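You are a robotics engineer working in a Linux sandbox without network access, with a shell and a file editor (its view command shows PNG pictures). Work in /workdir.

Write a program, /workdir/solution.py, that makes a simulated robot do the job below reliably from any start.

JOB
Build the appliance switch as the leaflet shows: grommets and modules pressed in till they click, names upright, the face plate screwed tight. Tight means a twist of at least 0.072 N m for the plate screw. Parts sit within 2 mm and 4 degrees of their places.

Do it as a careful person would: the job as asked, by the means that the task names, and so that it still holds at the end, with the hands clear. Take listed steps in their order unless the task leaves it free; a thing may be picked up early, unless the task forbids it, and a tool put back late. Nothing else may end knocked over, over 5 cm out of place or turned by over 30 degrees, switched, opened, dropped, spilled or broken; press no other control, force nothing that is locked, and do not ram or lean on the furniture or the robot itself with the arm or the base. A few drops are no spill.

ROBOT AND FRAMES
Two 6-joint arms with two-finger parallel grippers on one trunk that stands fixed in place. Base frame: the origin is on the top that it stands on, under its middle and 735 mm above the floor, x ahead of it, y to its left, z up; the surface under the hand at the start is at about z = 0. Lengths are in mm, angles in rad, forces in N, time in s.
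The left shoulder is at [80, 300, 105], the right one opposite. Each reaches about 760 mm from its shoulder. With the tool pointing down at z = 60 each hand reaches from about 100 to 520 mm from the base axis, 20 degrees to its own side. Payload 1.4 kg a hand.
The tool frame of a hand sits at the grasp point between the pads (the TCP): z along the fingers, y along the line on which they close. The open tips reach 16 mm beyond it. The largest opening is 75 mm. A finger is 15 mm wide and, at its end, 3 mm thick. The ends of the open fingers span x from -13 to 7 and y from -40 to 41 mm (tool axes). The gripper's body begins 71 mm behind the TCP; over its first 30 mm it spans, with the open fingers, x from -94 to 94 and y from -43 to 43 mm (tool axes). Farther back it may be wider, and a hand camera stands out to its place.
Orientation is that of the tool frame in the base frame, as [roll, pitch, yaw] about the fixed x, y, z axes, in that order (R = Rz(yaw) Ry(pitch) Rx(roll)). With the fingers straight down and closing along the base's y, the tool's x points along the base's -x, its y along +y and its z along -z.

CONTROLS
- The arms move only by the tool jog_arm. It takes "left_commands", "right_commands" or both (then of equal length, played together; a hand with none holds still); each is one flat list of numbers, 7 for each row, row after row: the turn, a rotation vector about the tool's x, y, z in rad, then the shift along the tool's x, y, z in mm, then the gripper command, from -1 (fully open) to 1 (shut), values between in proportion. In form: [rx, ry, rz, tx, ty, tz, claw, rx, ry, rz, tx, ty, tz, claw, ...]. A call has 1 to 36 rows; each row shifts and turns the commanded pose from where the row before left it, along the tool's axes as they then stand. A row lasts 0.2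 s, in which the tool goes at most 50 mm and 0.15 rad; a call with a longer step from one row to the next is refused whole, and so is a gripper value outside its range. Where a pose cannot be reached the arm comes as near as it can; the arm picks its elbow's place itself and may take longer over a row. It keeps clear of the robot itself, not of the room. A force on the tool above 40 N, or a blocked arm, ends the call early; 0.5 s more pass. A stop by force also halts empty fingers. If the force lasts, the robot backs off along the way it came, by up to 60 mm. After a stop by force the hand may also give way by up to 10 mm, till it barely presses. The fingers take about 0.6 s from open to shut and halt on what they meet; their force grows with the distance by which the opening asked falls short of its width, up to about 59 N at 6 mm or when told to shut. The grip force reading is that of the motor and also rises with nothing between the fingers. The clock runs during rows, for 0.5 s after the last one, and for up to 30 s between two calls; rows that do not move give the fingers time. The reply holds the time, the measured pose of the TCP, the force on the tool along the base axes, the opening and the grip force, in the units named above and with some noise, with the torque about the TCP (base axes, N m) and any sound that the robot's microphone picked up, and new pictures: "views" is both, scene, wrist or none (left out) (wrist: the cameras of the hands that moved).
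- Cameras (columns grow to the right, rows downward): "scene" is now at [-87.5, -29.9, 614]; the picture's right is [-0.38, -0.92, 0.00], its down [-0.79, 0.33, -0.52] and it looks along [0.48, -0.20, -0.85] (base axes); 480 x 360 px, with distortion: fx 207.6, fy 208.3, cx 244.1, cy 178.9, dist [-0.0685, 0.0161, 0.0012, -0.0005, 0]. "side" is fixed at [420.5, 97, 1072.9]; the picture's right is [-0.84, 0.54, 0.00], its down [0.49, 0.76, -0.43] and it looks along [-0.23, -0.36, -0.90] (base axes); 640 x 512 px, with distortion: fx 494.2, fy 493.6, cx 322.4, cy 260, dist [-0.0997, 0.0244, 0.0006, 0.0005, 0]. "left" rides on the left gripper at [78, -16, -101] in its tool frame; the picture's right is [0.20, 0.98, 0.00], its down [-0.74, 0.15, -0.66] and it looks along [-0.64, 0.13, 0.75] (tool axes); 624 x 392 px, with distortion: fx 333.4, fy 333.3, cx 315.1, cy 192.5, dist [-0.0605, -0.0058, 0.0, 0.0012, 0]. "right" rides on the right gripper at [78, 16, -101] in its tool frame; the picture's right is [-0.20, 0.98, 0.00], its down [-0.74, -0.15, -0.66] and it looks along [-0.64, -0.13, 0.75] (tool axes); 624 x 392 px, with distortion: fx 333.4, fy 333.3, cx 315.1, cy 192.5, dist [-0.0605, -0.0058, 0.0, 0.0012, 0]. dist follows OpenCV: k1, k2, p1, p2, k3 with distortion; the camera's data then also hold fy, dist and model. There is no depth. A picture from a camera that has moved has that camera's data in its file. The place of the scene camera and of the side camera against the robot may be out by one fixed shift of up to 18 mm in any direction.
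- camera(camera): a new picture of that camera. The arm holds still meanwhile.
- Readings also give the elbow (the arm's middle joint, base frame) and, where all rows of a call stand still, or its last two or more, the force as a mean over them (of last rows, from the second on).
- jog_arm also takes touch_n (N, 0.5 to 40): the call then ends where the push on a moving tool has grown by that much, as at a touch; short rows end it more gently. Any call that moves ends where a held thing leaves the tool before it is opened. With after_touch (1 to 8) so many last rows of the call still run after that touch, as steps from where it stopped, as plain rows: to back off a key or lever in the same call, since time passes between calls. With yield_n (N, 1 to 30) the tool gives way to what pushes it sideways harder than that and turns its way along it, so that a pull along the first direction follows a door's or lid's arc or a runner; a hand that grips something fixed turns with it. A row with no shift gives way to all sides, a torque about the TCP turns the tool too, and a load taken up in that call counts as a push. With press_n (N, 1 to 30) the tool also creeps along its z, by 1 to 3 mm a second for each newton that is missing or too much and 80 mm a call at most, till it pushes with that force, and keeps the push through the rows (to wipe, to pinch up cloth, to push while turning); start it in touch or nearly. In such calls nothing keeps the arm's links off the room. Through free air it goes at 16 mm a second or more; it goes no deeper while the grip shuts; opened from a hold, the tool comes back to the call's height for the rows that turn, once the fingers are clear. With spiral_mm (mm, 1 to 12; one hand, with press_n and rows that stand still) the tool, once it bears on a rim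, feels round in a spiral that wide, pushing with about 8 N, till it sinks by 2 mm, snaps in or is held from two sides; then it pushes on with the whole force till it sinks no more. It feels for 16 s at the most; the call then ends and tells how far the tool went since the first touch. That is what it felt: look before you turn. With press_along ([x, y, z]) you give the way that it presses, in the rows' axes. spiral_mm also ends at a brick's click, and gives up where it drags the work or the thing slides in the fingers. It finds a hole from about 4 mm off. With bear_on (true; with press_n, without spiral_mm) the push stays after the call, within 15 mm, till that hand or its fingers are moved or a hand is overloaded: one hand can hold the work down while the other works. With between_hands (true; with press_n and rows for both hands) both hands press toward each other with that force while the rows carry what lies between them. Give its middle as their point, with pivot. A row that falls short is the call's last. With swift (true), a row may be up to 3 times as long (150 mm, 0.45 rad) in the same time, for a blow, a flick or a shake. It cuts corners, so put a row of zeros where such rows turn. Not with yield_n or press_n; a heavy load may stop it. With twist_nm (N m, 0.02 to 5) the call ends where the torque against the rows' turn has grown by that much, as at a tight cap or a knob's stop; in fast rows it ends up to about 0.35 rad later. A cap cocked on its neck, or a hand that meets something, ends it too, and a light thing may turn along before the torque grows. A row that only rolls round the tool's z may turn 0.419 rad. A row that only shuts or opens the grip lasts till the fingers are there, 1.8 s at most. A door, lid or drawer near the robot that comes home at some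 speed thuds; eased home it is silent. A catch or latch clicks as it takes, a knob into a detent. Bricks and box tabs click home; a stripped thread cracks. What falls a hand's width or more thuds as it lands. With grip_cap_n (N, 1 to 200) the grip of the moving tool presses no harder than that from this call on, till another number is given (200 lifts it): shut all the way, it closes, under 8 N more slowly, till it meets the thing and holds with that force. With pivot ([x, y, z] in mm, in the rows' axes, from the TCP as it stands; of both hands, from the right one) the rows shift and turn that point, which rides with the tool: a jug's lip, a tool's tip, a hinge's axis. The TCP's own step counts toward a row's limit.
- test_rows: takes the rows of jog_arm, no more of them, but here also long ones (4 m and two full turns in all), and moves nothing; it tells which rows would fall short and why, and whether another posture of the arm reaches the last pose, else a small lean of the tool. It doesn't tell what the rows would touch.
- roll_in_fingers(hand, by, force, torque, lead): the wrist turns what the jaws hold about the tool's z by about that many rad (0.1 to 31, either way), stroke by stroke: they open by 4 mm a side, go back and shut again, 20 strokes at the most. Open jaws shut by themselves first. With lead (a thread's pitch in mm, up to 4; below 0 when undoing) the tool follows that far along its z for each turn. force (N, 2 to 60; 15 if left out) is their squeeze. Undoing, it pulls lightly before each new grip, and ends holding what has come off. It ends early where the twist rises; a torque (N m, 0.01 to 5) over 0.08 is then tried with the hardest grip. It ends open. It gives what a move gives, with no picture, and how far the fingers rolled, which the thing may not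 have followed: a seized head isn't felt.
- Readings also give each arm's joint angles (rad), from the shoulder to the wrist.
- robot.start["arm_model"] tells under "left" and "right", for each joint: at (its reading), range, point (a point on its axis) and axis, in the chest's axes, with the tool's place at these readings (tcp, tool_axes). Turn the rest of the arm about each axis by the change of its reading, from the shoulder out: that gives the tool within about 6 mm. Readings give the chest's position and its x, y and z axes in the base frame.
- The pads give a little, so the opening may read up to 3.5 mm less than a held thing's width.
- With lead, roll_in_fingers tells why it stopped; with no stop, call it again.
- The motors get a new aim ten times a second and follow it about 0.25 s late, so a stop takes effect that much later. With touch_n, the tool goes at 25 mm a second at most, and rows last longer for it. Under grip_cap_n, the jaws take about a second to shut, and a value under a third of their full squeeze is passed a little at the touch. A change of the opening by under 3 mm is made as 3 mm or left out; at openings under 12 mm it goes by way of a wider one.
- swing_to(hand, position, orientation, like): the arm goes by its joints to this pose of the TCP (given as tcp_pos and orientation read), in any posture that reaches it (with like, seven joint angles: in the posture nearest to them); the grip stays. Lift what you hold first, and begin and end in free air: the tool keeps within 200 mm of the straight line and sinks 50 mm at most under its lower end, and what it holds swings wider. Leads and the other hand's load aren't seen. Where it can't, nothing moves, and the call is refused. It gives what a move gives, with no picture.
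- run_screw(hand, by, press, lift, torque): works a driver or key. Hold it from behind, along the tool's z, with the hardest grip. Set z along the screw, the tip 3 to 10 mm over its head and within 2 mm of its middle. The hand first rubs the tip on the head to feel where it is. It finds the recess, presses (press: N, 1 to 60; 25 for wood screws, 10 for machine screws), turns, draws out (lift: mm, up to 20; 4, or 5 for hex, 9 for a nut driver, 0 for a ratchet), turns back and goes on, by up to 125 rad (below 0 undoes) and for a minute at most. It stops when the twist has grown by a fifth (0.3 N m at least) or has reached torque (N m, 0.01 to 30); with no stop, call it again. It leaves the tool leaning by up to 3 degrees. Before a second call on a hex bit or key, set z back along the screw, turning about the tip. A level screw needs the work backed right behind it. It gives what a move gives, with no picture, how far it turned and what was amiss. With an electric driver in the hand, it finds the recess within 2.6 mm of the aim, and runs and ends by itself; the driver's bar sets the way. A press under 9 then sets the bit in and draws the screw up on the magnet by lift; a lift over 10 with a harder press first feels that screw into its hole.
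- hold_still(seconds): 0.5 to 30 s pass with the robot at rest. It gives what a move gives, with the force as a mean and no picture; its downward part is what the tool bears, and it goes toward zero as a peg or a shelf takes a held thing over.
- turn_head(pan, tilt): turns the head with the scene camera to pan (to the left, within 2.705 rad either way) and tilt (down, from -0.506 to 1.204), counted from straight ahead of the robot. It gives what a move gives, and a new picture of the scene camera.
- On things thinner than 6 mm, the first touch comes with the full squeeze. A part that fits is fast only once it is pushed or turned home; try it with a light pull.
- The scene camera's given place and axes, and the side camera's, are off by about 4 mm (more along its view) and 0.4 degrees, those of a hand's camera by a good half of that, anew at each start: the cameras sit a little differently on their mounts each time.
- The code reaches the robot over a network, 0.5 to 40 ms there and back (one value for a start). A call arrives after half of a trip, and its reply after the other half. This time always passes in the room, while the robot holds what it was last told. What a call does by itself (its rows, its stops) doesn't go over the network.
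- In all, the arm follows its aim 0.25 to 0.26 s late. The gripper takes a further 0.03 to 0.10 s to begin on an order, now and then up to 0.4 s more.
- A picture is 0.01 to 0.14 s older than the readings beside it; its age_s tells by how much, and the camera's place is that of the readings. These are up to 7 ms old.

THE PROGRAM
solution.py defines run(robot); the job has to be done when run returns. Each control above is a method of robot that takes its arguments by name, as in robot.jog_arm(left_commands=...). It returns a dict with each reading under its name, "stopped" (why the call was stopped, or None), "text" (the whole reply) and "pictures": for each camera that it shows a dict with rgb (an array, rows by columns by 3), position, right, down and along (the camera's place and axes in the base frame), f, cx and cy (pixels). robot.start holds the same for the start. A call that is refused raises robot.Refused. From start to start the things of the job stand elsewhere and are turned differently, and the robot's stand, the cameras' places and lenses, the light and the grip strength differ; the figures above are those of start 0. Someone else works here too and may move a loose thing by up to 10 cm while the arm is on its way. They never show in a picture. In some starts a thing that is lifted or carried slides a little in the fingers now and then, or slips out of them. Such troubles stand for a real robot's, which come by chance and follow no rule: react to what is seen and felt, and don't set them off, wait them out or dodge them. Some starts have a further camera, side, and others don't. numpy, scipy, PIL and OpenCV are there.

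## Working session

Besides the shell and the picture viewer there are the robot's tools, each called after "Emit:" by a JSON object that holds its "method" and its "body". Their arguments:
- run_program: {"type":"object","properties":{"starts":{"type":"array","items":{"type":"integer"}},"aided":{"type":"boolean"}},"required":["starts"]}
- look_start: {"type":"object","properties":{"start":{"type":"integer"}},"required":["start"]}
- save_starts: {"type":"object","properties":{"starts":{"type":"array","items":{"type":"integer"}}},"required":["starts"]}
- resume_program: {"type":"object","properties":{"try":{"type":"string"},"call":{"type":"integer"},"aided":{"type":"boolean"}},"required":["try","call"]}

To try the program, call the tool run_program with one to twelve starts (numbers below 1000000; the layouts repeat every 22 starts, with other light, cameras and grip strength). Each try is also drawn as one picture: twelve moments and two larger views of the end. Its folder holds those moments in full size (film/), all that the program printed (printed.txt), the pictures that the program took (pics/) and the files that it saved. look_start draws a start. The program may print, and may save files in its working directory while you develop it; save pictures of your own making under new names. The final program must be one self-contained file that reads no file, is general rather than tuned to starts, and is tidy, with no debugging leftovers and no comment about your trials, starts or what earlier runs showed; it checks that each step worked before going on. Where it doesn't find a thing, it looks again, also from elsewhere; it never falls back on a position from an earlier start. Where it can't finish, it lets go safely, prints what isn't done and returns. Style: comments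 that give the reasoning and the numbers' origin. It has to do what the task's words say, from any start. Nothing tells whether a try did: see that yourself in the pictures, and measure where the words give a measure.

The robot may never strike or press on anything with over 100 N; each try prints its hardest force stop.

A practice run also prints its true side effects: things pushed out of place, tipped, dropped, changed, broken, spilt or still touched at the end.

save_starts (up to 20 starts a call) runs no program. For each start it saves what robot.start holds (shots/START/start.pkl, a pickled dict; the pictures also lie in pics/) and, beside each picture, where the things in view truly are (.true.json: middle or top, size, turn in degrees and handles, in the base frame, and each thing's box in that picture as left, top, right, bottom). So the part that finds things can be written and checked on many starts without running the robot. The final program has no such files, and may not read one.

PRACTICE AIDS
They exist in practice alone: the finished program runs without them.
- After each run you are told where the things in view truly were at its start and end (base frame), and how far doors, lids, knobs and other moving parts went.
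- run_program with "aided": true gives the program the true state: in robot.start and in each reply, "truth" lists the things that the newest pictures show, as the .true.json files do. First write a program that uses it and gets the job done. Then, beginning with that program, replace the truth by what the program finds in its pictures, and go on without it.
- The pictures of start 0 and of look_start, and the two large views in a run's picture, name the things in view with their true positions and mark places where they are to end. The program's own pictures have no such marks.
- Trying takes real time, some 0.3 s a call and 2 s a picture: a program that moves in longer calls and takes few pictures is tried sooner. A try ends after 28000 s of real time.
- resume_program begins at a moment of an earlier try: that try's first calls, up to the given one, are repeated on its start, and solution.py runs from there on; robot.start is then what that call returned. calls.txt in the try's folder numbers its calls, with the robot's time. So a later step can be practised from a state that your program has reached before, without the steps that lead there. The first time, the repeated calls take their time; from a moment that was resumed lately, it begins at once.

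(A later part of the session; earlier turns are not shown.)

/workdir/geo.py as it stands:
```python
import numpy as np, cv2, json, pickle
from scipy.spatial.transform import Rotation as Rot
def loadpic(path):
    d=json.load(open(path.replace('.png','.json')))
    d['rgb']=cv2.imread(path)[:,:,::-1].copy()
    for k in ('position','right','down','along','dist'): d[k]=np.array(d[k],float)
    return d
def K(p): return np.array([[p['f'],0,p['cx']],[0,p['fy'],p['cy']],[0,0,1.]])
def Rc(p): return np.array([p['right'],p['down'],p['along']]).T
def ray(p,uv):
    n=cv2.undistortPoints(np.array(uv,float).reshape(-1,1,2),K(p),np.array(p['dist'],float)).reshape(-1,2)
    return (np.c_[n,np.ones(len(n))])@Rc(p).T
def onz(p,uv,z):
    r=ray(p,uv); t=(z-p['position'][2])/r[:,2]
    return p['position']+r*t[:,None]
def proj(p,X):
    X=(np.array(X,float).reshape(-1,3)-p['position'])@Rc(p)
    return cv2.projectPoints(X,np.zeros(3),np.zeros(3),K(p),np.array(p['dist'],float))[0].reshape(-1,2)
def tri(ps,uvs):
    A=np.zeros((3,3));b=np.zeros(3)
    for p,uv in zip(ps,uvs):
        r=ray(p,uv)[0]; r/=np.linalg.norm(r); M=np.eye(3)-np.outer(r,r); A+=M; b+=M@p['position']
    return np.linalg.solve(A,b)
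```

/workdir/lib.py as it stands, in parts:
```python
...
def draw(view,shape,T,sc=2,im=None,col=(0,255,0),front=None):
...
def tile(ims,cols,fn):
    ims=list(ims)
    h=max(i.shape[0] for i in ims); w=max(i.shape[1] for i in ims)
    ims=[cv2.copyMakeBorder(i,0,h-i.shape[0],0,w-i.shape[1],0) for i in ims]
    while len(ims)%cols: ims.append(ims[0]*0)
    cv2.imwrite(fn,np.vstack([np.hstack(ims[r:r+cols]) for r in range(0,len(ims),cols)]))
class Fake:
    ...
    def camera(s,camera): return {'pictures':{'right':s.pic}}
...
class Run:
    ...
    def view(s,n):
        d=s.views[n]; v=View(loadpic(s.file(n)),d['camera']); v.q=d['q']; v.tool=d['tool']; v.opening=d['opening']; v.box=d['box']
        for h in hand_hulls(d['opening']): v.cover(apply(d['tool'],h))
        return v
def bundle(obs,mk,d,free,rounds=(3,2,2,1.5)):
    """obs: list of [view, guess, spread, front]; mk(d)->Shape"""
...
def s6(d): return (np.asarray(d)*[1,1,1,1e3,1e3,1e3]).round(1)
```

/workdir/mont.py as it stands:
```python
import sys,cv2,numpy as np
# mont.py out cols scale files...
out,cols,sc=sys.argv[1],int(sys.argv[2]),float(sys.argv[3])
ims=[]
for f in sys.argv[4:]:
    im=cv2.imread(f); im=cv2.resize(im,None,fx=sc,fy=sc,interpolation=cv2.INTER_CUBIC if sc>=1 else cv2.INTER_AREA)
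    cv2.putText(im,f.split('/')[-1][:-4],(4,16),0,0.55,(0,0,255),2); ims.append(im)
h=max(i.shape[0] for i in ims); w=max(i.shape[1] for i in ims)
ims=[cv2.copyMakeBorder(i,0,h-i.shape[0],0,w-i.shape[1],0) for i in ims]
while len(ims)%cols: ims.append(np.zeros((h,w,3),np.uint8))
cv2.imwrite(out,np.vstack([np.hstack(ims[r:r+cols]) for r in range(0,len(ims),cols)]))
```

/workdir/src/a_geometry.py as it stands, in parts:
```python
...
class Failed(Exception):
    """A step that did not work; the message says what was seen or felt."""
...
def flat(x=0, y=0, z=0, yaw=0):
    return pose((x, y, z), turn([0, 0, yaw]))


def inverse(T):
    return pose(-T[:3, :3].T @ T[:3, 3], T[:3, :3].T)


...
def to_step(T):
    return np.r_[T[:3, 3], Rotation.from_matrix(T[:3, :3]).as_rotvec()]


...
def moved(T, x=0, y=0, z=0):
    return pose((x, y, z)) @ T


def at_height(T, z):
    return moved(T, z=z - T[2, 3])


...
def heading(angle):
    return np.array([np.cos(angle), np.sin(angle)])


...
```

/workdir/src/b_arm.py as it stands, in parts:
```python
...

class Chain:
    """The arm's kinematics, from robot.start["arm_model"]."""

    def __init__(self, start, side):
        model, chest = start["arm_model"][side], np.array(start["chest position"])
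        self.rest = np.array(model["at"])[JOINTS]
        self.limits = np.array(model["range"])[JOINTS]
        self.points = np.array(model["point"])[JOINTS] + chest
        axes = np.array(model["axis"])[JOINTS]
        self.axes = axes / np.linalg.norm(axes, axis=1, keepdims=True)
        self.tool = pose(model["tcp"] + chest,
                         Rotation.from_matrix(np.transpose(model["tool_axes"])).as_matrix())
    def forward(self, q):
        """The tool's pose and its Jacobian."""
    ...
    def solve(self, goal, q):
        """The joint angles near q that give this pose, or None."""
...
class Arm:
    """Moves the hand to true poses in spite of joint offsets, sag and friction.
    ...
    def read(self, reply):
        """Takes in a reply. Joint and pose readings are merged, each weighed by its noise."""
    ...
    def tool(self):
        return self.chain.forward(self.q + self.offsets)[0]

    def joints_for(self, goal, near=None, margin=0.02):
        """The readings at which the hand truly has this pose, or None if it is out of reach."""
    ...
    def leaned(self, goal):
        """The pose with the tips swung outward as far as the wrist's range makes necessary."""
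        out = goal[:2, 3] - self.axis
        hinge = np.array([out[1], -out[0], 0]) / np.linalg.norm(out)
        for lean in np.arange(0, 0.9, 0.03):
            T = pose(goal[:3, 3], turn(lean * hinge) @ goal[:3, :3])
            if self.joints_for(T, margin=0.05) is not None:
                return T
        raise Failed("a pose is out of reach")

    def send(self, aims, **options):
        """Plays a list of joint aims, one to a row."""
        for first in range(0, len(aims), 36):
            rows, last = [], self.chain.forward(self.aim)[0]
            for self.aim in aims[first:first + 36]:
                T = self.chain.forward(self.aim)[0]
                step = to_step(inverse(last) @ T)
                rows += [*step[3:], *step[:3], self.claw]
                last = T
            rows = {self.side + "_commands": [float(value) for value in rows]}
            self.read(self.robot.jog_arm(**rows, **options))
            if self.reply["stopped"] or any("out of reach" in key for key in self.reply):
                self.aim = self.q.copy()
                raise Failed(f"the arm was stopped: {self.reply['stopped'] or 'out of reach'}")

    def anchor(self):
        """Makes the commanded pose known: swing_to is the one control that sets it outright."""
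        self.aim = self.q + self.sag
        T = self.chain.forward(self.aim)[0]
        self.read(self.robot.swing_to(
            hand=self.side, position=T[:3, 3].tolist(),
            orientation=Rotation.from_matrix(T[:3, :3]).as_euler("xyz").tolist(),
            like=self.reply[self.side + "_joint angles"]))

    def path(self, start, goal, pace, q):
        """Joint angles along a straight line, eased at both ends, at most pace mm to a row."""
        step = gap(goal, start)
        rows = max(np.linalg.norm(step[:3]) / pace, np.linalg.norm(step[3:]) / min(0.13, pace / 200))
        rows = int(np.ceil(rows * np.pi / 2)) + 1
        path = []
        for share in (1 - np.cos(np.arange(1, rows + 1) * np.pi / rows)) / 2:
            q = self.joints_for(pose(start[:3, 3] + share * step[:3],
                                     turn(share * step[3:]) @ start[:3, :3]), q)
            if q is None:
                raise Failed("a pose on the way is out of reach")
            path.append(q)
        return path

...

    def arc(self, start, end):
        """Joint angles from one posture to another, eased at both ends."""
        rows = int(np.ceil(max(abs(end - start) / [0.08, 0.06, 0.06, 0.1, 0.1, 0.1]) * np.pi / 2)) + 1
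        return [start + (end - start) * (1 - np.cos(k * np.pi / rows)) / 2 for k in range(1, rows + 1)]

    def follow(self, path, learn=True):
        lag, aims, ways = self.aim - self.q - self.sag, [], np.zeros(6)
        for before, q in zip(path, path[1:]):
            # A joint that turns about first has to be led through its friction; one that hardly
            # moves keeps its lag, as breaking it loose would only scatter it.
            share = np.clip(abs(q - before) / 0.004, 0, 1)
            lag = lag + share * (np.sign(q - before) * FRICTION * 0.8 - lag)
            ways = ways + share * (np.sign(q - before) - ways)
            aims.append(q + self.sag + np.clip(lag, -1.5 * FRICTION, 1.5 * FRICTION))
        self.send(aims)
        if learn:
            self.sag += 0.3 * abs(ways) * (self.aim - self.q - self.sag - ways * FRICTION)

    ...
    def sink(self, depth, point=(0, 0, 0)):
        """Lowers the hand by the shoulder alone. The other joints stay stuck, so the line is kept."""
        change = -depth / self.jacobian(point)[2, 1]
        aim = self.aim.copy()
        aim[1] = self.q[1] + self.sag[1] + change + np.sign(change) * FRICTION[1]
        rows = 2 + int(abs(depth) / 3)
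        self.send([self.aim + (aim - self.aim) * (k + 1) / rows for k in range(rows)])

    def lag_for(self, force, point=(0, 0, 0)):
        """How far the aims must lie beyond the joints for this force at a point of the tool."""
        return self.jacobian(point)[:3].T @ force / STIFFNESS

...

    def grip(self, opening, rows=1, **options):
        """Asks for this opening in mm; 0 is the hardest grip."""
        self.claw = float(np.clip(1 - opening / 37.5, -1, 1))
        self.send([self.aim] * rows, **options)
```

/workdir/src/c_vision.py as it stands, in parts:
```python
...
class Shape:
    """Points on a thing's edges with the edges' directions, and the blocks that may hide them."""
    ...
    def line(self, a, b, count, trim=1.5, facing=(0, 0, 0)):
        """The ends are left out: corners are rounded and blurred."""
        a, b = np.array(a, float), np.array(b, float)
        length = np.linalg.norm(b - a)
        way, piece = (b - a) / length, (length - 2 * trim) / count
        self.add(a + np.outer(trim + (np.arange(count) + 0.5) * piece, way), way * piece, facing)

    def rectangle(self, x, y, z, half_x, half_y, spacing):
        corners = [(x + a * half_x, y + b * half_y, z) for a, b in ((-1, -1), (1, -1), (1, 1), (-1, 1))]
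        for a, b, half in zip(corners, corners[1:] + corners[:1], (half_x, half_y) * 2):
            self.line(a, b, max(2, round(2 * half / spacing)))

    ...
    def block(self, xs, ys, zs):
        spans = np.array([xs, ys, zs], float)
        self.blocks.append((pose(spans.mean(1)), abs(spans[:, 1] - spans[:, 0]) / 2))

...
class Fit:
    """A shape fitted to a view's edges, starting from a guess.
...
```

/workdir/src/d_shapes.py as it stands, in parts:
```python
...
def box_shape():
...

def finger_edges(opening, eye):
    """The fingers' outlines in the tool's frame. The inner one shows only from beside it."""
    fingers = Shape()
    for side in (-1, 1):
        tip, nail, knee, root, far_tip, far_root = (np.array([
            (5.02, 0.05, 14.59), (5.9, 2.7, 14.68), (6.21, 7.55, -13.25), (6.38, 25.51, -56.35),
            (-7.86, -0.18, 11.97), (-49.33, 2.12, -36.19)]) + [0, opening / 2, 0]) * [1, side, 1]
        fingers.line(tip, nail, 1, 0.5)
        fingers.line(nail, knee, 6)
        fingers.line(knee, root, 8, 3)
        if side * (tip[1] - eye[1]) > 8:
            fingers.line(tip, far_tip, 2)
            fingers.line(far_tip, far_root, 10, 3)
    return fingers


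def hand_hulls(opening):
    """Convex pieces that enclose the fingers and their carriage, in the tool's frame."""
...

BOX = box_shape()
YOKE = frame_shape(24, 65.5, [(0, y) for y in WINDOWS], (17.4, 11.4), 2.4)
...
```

```bash
cd /workdir; for d in 018 019 020; do awk '/^def run\(robot\)/{c++} c==1' runs/${d}_start2/solution.py | sed '/development wrapper/,$d' | cut -c1-260; done; cat runs/020_start2/notes.txt | cut -c1-170 | head -24; python3 mont.py v/a.png 2 1.2 $(ls runs/018_start2/pics/*right.png | tail -8 | sed -n '1p;2p;4p;7p')
```

```text
def run(robot):
    arm,eye,truth=restore(robot,'014_start2'); arm.anchor(); arm.claw=1-24/37.5
    B=flat(485.5-14,-472+2.5,0,np.radians(7))
    grasp=lambda B,z=0:B@pose((0,20,26+z))@hand_at(0,0,0,-.2,.4)@pose((0,0,-TIPS+1.5))
    travel(arm,grasp(B,40)); v=eye.look(); f=Fit(v,BLOCK,B,[4,4,1.5,.005,.005,.1],(10,6,4,3,2)); note(f.match,s6(gap(f.pose,B))); B=flat(*f.pose[:3,3],yaw_of(f.pose))
    arm.move(grasp(B,14)); v=eye.look(); f=Fit(v,BLOCK,B,[4,4,1.5,.005,.005,.1]); note(f.match,s6(gap(f.pose,B))); B=flat(*f.pose[:3,3],yaw_of(f.pose))
    G=grasp(B); ok=arm.settle(G,(0,0,TIPS),within=.6,above=10); note(ok,s6(gap(G,arm.tool))); eye.look()
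    arm.sink(arm.tool[2,3]-G[2,3]); note(s6(gap(G,arm.tool))); eye.look()
    arm.grip(0,grip_cap_n=25); note(say(arm.reply)); eye.look()
    arm.sink(-14); note(s6(gap(G,arm.tool)),arm.opening); eye.look()
    arm.move(moved(G,z=40),pace=10); eye.look()
    H=eye.box@pose((0,POSTS[1],68+16+10))@hand_at(0,0,0,-.2,.4)@pose((0,0,-TIPS+1.5))
    travel(arm,H,z=125); eye.look()


def run(robot):
    arm,eye,truth=restore(robot,'014_start2'); arm.claw=1; arm.anchor()
    held=pickle.load(open('/workdir/held.pkl','rb')); held[1,3]-=apply(held,[0,0,18])[1]; foot=held[:3,3]
    arm.grip(0,grip_cap_n=200); yaw=yaw_of(arm.tool@held)
    for k in range(3):
        v=eye.look(); P=Fit(v,PLATE,eye.box@pose((0,0,60)),[1.5]*3+[.006]*3); note('plate',P.match,P.shown,s6(gap(P.pose,eye.box@pose((0,0,60)))))
        H=flat(*apply(P.pose,[0,POSTS[1],8]),yaw); G=H@inverse(held); n=robot.n
        ok=arm.settle(G,foot,above=5,within=.3,afresh=k==0); note('settle',ok,robot.n-n)
        if robot.n==n: break
    def where(): return s6(gap(arm.tool@held,H)),arm.reply['right_ft_force'],arm.heard
    arm.sink((arm.tool@held)[2,3]-H[2,3]+3,foot); note('sunk',*where()); eye.look()
    if (arm.tool@held)[2,3]>H[2,3]-2:
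        q=arm.q+arm.sag+arm.lag_for([0,0,-3],foot)
        arm.send([q+arm.lag_for(np.r_[heading(a*np.pi/3)*(1+a/9),0],foot) for a in range(18)]+[q]); note(' wiggled',*where()); eye.look()
    if (arm.tool@held)[2,3]>H[2,3]-2: return
    arm.move(moved(G,z=-8),pace=6,learn=False); note('down',*where()); eye.look()
    arm.ramp(arm.q+arm.sag+arm.lag_for([0,0,-4],foot),3); note('push',*where()); arm.ramp(arm.q+arm.sag,3)
    arm.grip(20); arm.move(moved(arm.tool,z=15),pace=10); eye.look()
    G=flat(*H[:2,3],H[2,3]+8+TIPS-1,0)@hand_at(0,0,0,-.2); arm.move(moved(G,z=15)); eye.look()
    arm.settle(G,(0,0,TIPS),above=8); arm.sink(arm.tool[2,3]-G[2,3]); note('regrip',s6(gap(G,arm.tool))); eye.look()
    rep=robot.roll_in_fingers(hand='right',by=6.3,lead=1.0,force=15); note(rep['text']); arm.read(rep); note(s6(gap(G,arm.tool))); eye.look(); note(things(LOG[-1][2],'plate screw'))


def run(robot):
    arm,eye,truth=restore(robot,'014_start2'); arm.sag=pickle.load(open('/workdir/runs/019_start2/log.pkl','rb'))['moves'][-1][5]; arm.claw=1-17/37.5; arm.anchor()
    v=eye.look(); P=Fit(v,PLATE,eye.box@pose((0,0,60)),[1.5]*3+[.006]*3); H=apply(P.pose,[0,POSTS[1],8])
    at=lambda yaw,up:hand_at(*H[:2],H[2]+TIPS+up,yaw)
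    def tq(): return arm.reply['right_torque'][2],round((arm.aim-arm.q)[5]*1e3,1)
    for k in range(9):
        up=max(1.,3-k*.4)
        arm.move(at(1.2,up+1)); arm.sink(arm.tool[2,3]-at(0,up)[2,3]); e0=gap(at(1.2,up),arm.tool)[:3].round(1)
        arm.grip(0,grip_cap_n=15); g=(arm.opening,arm.reply['right_grip_force']); out=[]
        for yaw in (-.2,-1.7):
            arm.move(at(yaw,up-.2),learn=False); out+=[gap(at(yaw,up),arm.tool)[:3].round(1),tq()]
        o=arm.opening; arm.grip(17); eye.look(); t=things(LOG[-1][2],'plate screw'); t=[(x['centre'],x['yaw']) for x in t if x['centre'][2]>40]
        note(k,e0,g,*out,o,t,arm.heard)


[9 v1 784s] 0 [-0.   1.   0.9] (8.1, 14.8) [1.3 0.1 0.7] (0.02, np.float64(12.6)) [-0.6 -1.1  1.2] (0.08, np.float64(10.6)) 8.3 [([355.0, -355.0, 66.0], 112.0)] 
[16 v2 804s] 1 [-0.3  0.8  1.7] (8.3, 11.6) [1.4 0.2 1.4] (0.06, np.float64(9.5)) [-0.6 -1.2  1.5] (0.06, np.float64(12.7)) 8.3 [([355.0, -355.0, 66.0], -46.0)] 
[23 v3 823s] 2 [ 0.2 -0.1  1.5] (8.3, 10.3) [1.4 0.1 1.3] (0.05, np.float64(5.0)) [-0.4 -0.8  1.4] (0.05, np.float64(10.4)) 8.3 [([355.0, -355.0, 66.0], 157.0)] 
[31 v4 843s] 3 [-0.8  0.2  0.5] (7.8, 41.5) [1.1 0.4 0.8] (0.01, np.float64(7.5)) [-0.6 -1.1  0.8] (0.04, np.float64(11.6)) 7.8 [([355.0, -355.0, 65.0], -3.0)] 
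[38 v5 863s] 4 [1.2 0.2 2.3] (8.3, 14.1) [ 1.2 -0.1  2. ] (0.02, np.float64(8.1)) [-0.3 -1.   2.2] (0.07, np.float64(7.4)) 8.1 [([355.0, -355.0, 65.0], -164.0)] 
[46 v6 883s] 5 [ 0.4 -0.3  0.2] (8.3, 11.4) [1.1 0.3 0.3] (0.09, np.float64(11.8)) [-0.4 -0.5  0.4] (0.06, np.float64(10.3)) 8.3 [([355.0, -355.0, 65.0], 39.0)] 
[53 v7 902s] 6 [1.3 0.3 2.1] (8.3, 9.5) [ 2.  -0.   2.3] (0.07, np.float64(6.5)) [-0.4 -1.1  2. ] (0.09, np.float64(14.7)) 8.3 [([355.0, -355.0, 64.0], -116.0)] 
[61 v8 923s] 7 [ 1.8 -0.4 -0.4] (7.7, 40.5) [ 1.   0.  -0.4] (0.07, np.float64(10.1)) [-0.2 -0.7 -0.4] (0.05, np.float64(9.5)) 7.6 [([354.0, -355.0, 64.0], 80.0)] 
[69 v9 943s] 8 [-0.1  0.1  0.5] (7.6, 37.3) [1.3 0.2 0.1] (0.02, np.float64(6.0)) [-0.2 -0.9  0.1] (0.08, np.float64(9.2)) 7.6 [([354.0, -355.0, 64.0], -85.0)] 
```

View /workdir/v/a.png

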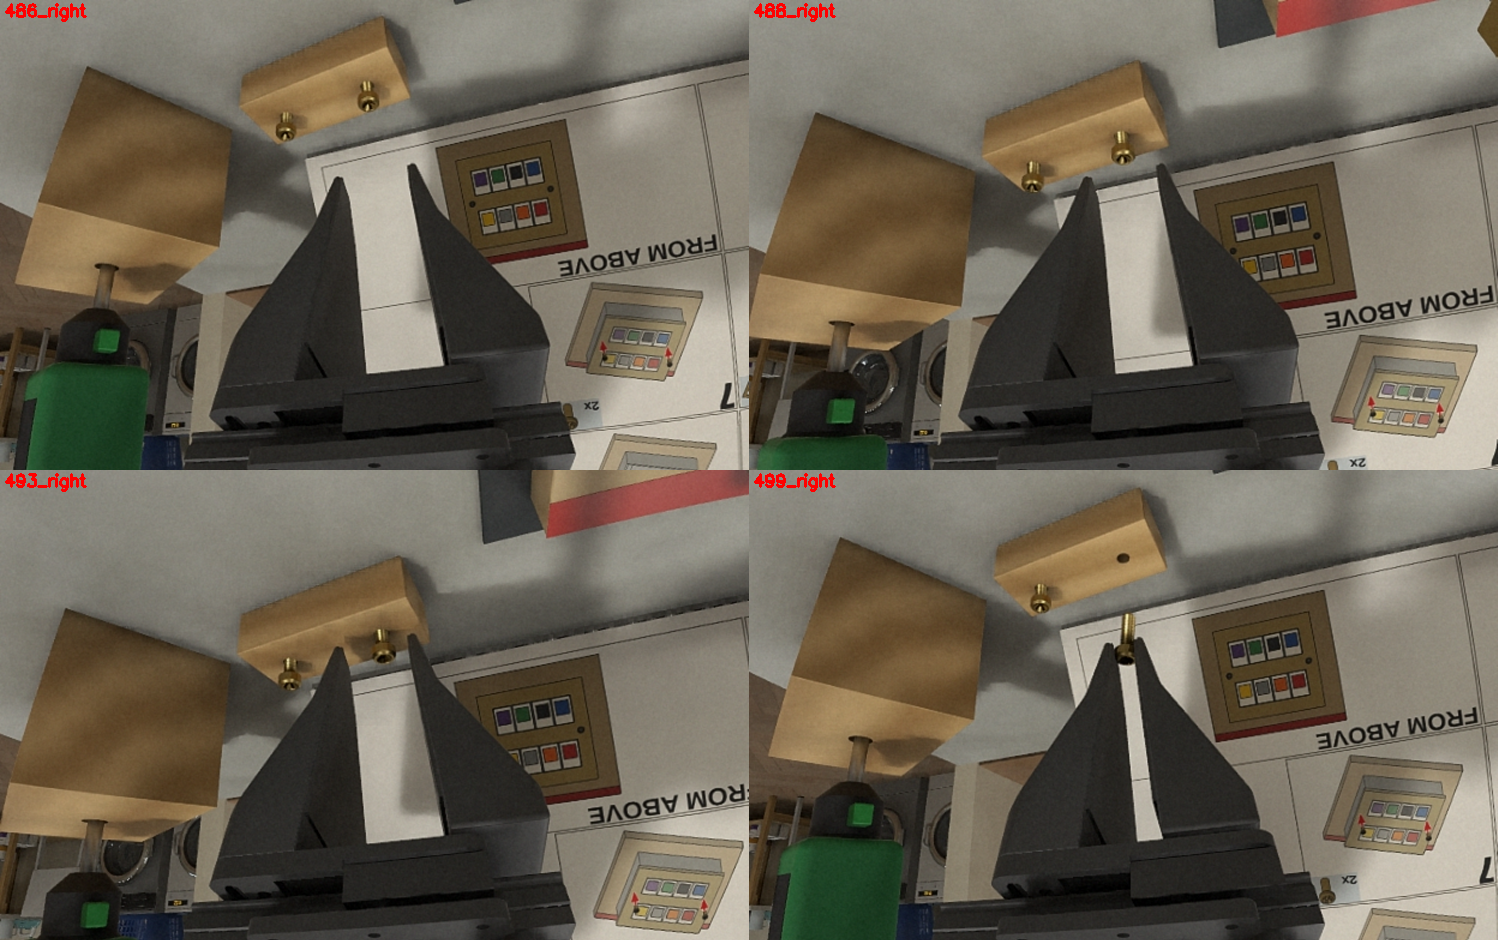

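```bash
cd /workdir; cat > t8.py <<'E'
from lib import *
r=Run('018')
def mk(d):
    s=Shape(); h=d['h']; w=d['w']; u=d['u']
    s.rectangle(0,0,0.2,w,u,8); s.rectangle(0,0,h,w,u,8)
    for a,b in itertools.product((-1,1),repeat=2): s.line((a*w,b*u,0),(a*w,b*u,h),6)
    s.block((-w,w),(-u,u),(0,h)); return s
def ray(v,px):
    p=cv2.undistortPoints(np.array([[px]],float),np.array([[v.focal[0],0,v.centre[0]],[0,v.focal[1],v.centre[1]],[0,0,1]]),v.lens)[0,0]
    return v.camera[:3,3],v.camera[:3,:3]@np.r_[p,1]
def ground(v,px,z=0):
    o,d=ray(v,px); return o+d*(z-o[2])/d[2]
v=r.view(0)
print([ground(v,np.array(p)/1.2) for p in [(87,66),(232,130)]], 'leaflet',[ground(v,np.array(p)/1.2) for p in [(305,157),(745,58)]])
a,b=ground(v,np.array((87,66))/1.2),ground(v,np.array((232,130))/1.2); w=np.linalg.norm(b-a); y=np.arctan2(*(b-a)[1::-1]); print(w,y)
c=(a+b)/2+np.r_[heading(y-np.pi/2),0]*w/2; print(c)
best=[]
for h in (65,70,75,80):
    d=dict(w=w/2,u=w/2,h=h); obs=[]
    for n in (0,1,2,3,5):
        v=r.view(n); f=Fit(v,mk(d),flat(c[0],c[1],0,y),[4,4,1,.005,.005,.1],(12,8,6,4,3)); obs.append([v,f.pose,[4,4,1,.005,.005,.1],None,f.match])
    best.append((np.mean([o[4] for o in obs]),d,obs))
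m,d,obs=max(best,key=lambda x:x[0]); print(m,d)
d,Ts=bundle(obs,mk,d,['w','u','h']); print([s6(to_step(T)) for T in Ts])
# leaflet: triangulate a corner of the 'from above' picture between views 0 and 1
def tri(rs):
    A=sum(np.eye(3)-np.outer(d,d)/(d@d) for o,d in rs); B=sum((np.eye(3)-np.outer(d,d)/(d@d))@o for o,d in rs); return np.linalg.solve(A,B)
print(tri([ray(r.view(0),np.array((587,247))/1.2),ray(r.view(3),np.array((613,815-470))/1.2)]), tri([ray(r.view(0),np.array((566,120))/1.2),ray(r.view(3),np.array((586,657-470))/1.2)]))
tile([draw(o[0],mk(d),T,1) for o,T in list(zip(obs,Ts))[:4]],2,'v/a.png')
E
python3 t8.py
```

```text
[array([ 432.53, -567.71,    0.  ]), array([ 493.51, -532.24,    0.  ])] leaflet [array([ 530.22, -505.54,    0.  ]), array([ 528.09, -261.41,    0.  ])]
70.54999908784708 0.5268210562922166
[ 480.76 -580.47    0.  ]
0.8769756387403447 {'w': np.float64(35.27499954392354), 'u': np.float64(35.27499954392354), 'h': 70}Traceback (most recent call last):
  File "/workdir/t8.py", line 24, in <module>
    d,Ts=bundle(obs,mk,d,['w','u','h']); print([s6(to_step(T)) for T in Ts])
         ~~~~~~^^^^^^^^^^^^^^^^^^^^^^^^
  File "/workdir/lib.py", line 46, in bundle
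    r=f(T,sh.points); J=np.zeros((len(r),nf+6)); ix=np.r_[:nf,nf+6*k:nf+6*k+6]
  File "/workdir/lib.py", line 45, in <lambda>
    f=lambda T,P:((o[0].project(apply(T,P[i]))-m)*n).sum(1)
                                        ~^^^
IndexError: index 92 is out of bounds for axis 0 with size 92
```

View /workdir/v/a.png

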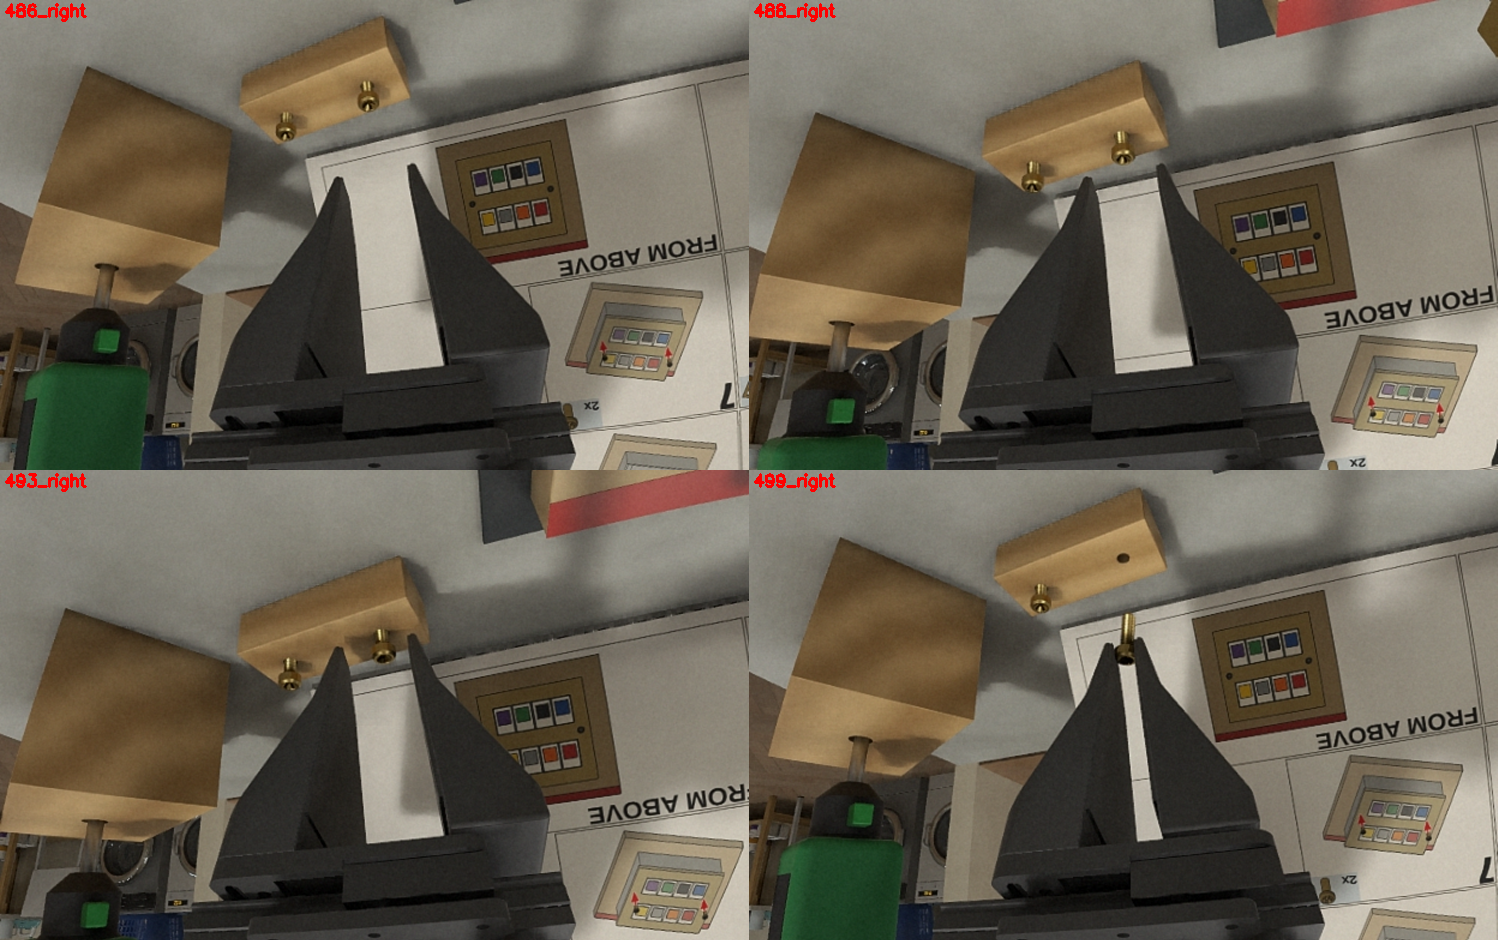

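```bash
cd /workdir; sed -i '/^d,Ts=bundle/d;/^tile/d' t8.py; python3 t8.py | tail -1; python3 - <<'E'
exec(open('/workdir/t8.py').read().replace('print(','(lambda *a:0)('))
for o in obs: print(s6(to_step(o[1])),o[4])
v=r.view(0); o,dd=ray(v,np.array((587,247))/1.2)
E
```

```text
[ 520.27 -373.72   89.21] [ 531.64 -360.13   14.04]
[ 480.1 -580.     0.1   -2.1    1.3  531.5] 0.875
[ 479.1 -579.9    0.9   -7.3   -0.   520.8] 0.8636363636363636
[ 480.7 -577.9    1.5   -4.3   -0.8  537.6] 0.8611111111111112
[ 480.3 -578.3    1.    -2.4   -1.   533.4] 0.8823529411764706
[ 480.8 -579.2    2.8   -3.5   -2.8  532.6] 0.9027777777777778
```

```bash
cd /workdir; python3 - <<'E'
exec(open('/workdir/t8.py').read().replace('print(','(lambda *a:0)('))
v=r.view(0)
# leaflet plane: the 'from above' panel's upright edges must come out parallel and square to the bottom edge
a,b=ground(v,np.array((305,157))/1.2),ground(v,np.array((745,58))/1.2); u=(b-a)/np.linalg.norm(b-a)
for al in range(0,45,5):
    up=np.r_[np.cross(u,[0,0,1])[:2]*np.sin(np.radians(al)),np.cos(np.radians(al))]; n=np.cross(u,up); out=[]
    for p in [(566,120),(587,247),(697,85),(730,265),(437,148)]:
        o,d=ray(v,np.array(p)/1.2); P=o+d*((a-o)@n)/(d@n)-a; out.append((round(P@u),round(P@up)))
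    print(al,out)
E
```

```text
0 [(147, 16), (136, 86), (214, 11), (189, 105), (79, 15)]
5 [(147, 15), (138, 84), (215, 10), (195, 103), (78, 15)]
10 [(147, 14), (140, 82), (215, 10), (200, 102), (78, 14)]
15 [(148, 14), (142, 82), (216, 10), (205, 102), (78, 13)]
20 [(148, 13), (144, 81), (216, 9), (210, 102), (78, 13)]
25 [(148, 13), (146, 82), (217, 9), (215, 104), (78, 13)]
30 [(149, 13), (148, 83), (217, 9), (220, 106), (78, 12)]
35 [(149, 13), (150, 85), (218, 9), (226, 109), (78, 12)]
40 [(149, 13), (152, 87), (218, 9), (232, 113), (78, 12)]
```

```bash
cd /workdir; python3 - <<'E'
import re
s=open('src/b_arm.py').read()
old=s[s.index('    def arc(self, start, end):'):s.index('    def follow(self')]
new='''    def swing(self, start, end):
        """Joint angles straight from one posture to another, eased at both ends."""
        poses = [self.chain.forward(q)[0] for q in np.linspace(start, end, 11)]
        steps = np.array([to_step(inverse(a) @ b) for a, b in zip(poses, poses[1:])])
        rows = 10 * max(np.linalg.norm(steps[:, :3], axis=1).max() / 40,
                        np.linalg.norm(steps[:, 3:], axis=1).max() / 0.13)
        return [start + share * (end - start) for share in eased(rows)]

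    def way_out(self, T, height):
        """The poses that lead from T up to a height and in to where the arm can swing freely."""
        way = [T]
        if T[2, 3] < height - 3:
            way.append(self.leaned(at_height(T, height)))
        out = T[:2, 3] - self.axis
        if np.linalg.norm(out) > FREE_RING + 25:
            way.append(self.leaned(moved(way[-1], *(out * (FREE_RING / np.linalg.norm(out) - 1)))))
        return way

    def travel(self, goal, height=105):
        """Goes to a pose over the top of what is on the table, the TCP at this height or more."""
        start, goal, path = self.tool, self.leaned(goal), [self.q]
        out, back = self.way_out(start, height), self.way_out(goal, height)[::-1]
        for a, b in zip(out, out[1:]):
            path += self.path(a, b, 40, path[-1])
        path += self.swing(path[-1], self.joints_for(back[0]))
        for a, b in zip(back, back[1:]):
            path += self.path(a, b, 40, path[-1])
        self.follow(path)

'''
s=s.replace(old,new)
s=s.replace('''        rows = int(np.ceil(rows * np.pi / 2)) + 1
        path = []
        for share in (1 - np.cos(np.arange(1, rows + 1) * np.pi / rows)) / 2:
''','''        path = []
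        for share in eased(rows):
''')
s=s.replace('''trails


class Chain''','''trails
FREE_RING = 315     # within this distance of the arm's axis the hand keeps off leaflet and driver


def eased(rows):
    """Shares of a way, slow at both ends and nowhere faster than in so many even rows."""
    rows = int(np.ceil(rows * np.pi / 2)) + 1
    return (1 - np.cos(np.arange(1, rows + 1) * np.pi / rows)) / 2


class Chain''')
s=s.replace('''            if self.joints_for(T, margin=0.05) is not None:''','''            if self.joints_for(T, margin=0.035) is not None:''')
old=s[s.index('    def send(self'):s.index('    def anchor(self')]
new='''    def play(self, rows, **options):
        """Plays rows, each a step of the tool as to_step() gives it."""
        numbers = [float(value) for step in rows for value in (*step[3:], *step[:3], self.claw)]
        self.read(self.robot.jog_arm(**{self.side + "_commands": numbers}, **options))
        if self.reply["stopped"] or any("out of reach" in key for key in self.reply):
            self.aim = self.q.copy()
            raise Failed(self.reply["stopped"] or "a pose was out of reach")

    def send(self, aims, **options):
        """Plays a list of joint aims, one to a row."""
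        for first in range(0, len(aims), 36):
            some = aims[first:first + 36]
            poses = [self.chain.forward(aim)[0] for aim in [self.aim, *some]]
            self.aim = some[-1]
            self.play([to_step(inverse(a) @ b) for a, b in zip(poses, poses[1:])], **options)

    def roll(self, *angles, pace=0.4, **options):
        """Turns the last joint alone to these angles, so that the others keep their places."""
        rows, self.aim = [], self.aim.copy()
        for angle in angles:
            shares = np.diff(eased(abs(angle - self.aim[5]) / pace), prepend=0)
            rows += [[0, 0, 0, 0, 0, share * (angle - self.aim[5])] for share in shares]
            self.aim[5] = angle
        self.play(rows, **options)

'''
s=s.replace(old,new)
s=s.replace('''    def lag_for(self''','''    def level(self, height, within=0.8):
        """Brings the TCP to a height that it is near already."""
        for _ in range(4):
            if abs(self.tool[2, 3] - height) > within:
                self.sink(self.tool[2, 3] - height)

    def lag_for(self''')
s=s.replace('''    def grip(self, opening, rows=1, **options):
        """Asks for this opening in mm; 0 is the hardest grip."""
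        self.claw = float(np.clip(1 - opening / 37.5, -1, 1))
        self.send([self.aim] * rows, **options)''','''    def ask(self, opening):
        """Sets the opening in mm for the rows to come; 0 is the hardest grip."""
        self.claw = float(np.clip(1 - opening / 37.5, -1, 1))

    def grip(self, opening):
        self.ask(opening)
        self.play([np.zeros(6)])''')
open('src/b_arm.py','w').write(s)

s=open('src/d_shapes.py').read()
s=s.replace('''def finger_edges''','''def cuboid_shape(half_x, half_y, height):
    cuboid = Shape()
    for z in (0.2, height - 0.2):
        cuboid.rectangle(0, 0, z, half_x, half_y, 6)
    for x, y in itertools.product((-half_x, half_x), (-half_y, half_y)):
        cuboid.line((x, y, 0), (x, y, height), round(height / 10))
    cuboid.block((-half_x, half_x), (-half_y, half_y), (0, height))
    return cuboid


def finger_edges''')
s=s.replace('''BOX = box_shape()''','''def hand_points(opening):
    """Points on the fingers and on the gripper's body with its camera, in the tool's frame."""
    body = list(itertools.product((-94, 105), (-58, 58), (-140, -71)))
    return np.vstack([np.linspace(a, b, 10) for hull in hand_hulls(opening)[1:] + [body]
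                      for a, b in itertools.combinations(hull, 2)])


BOX = box_shape()''')
s+='''BLOCK = cuboid_shape(15, 35, 20)            # the screws stand in it
STAND = cuboid_shape(35, 35, 70)            # the driver stands in it
'''
open('src/d_shapes.py','w').write(s)
E
python3 - <<'E'
import sys; sys.path.insert(0,'/workdir')
import os; os.chdir('/workdir')
from lib import *
st=pickle.load(open('shots/2/start.pkl','rb')); arm=Arm(Fake(st),'right'); c=arm.chain
print(s6(to_step(inverse(c.forward(arm.q)[0])@c.forward(arm.q+np.eye(6)[5]*1.)[0])), s6(to_step(inverse(c.forward(arm.q)[0])@c.forward(arm.q+np.eye(6)[5]*3.)[0])), c.limits)
for n in (0,5,9,13): 
    st=pickle.load(open(f'shots/{n}/start.pkl','rb')); print(st['right_tcp_pos'],st['right_orientation'],st['chest position'],st['arm_model']['right']['point'][0], st['arm_model']['right']['tool_axes'][2],st['arm_model']['right']['axis'][6])
E
```

```text
[ -20.2   37.1   -0.    -0.    -0.  1000. ] [ -87.6    6.3   -0.    -0.    -0.  3000. ] [[-2.58  3.02]
 [-1.54  2.06]
 [ 0.03  3.05]
 [-1.54  1.54]
 [ 0.03  3.11]
 [-2.06  2.06]]
[190.6, -629.6, 117.0] [-3.133, 0.003, 3.138] [0.0, 0.0, 104.9] [60.0, -300.0, -40.9] [0.0033, -0.0095, -1.0] [0.0033, -0.0095, -1.0]
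[190.2, -629.0, 117.6] [-3.133, 0.003, 3.136] [0.0, 0.1, 105.2] [60.0, -300.0, -40.9] [0.0028, -0.0087, -1.0] [0.0028, -0.0087, -1.0]
[86.3, -641.6, 115.5] [3.124, 0.002, 3.132] [-0.1, -0.0, 105.1] [60.0, -300.0, -40.9] [0.0025, 0.018, -0.9998] [0.0025, 0.018, -0.9998]
[189.4, -630.7, 117.9] [-3.124, -0.003, 3.136] [-0.1, 0.0, 104.9] [60.0, -300.0, -40.9] [-0.0031, -0.018, -0.9998] [-0.0031, -0.018, -0.9998]
```

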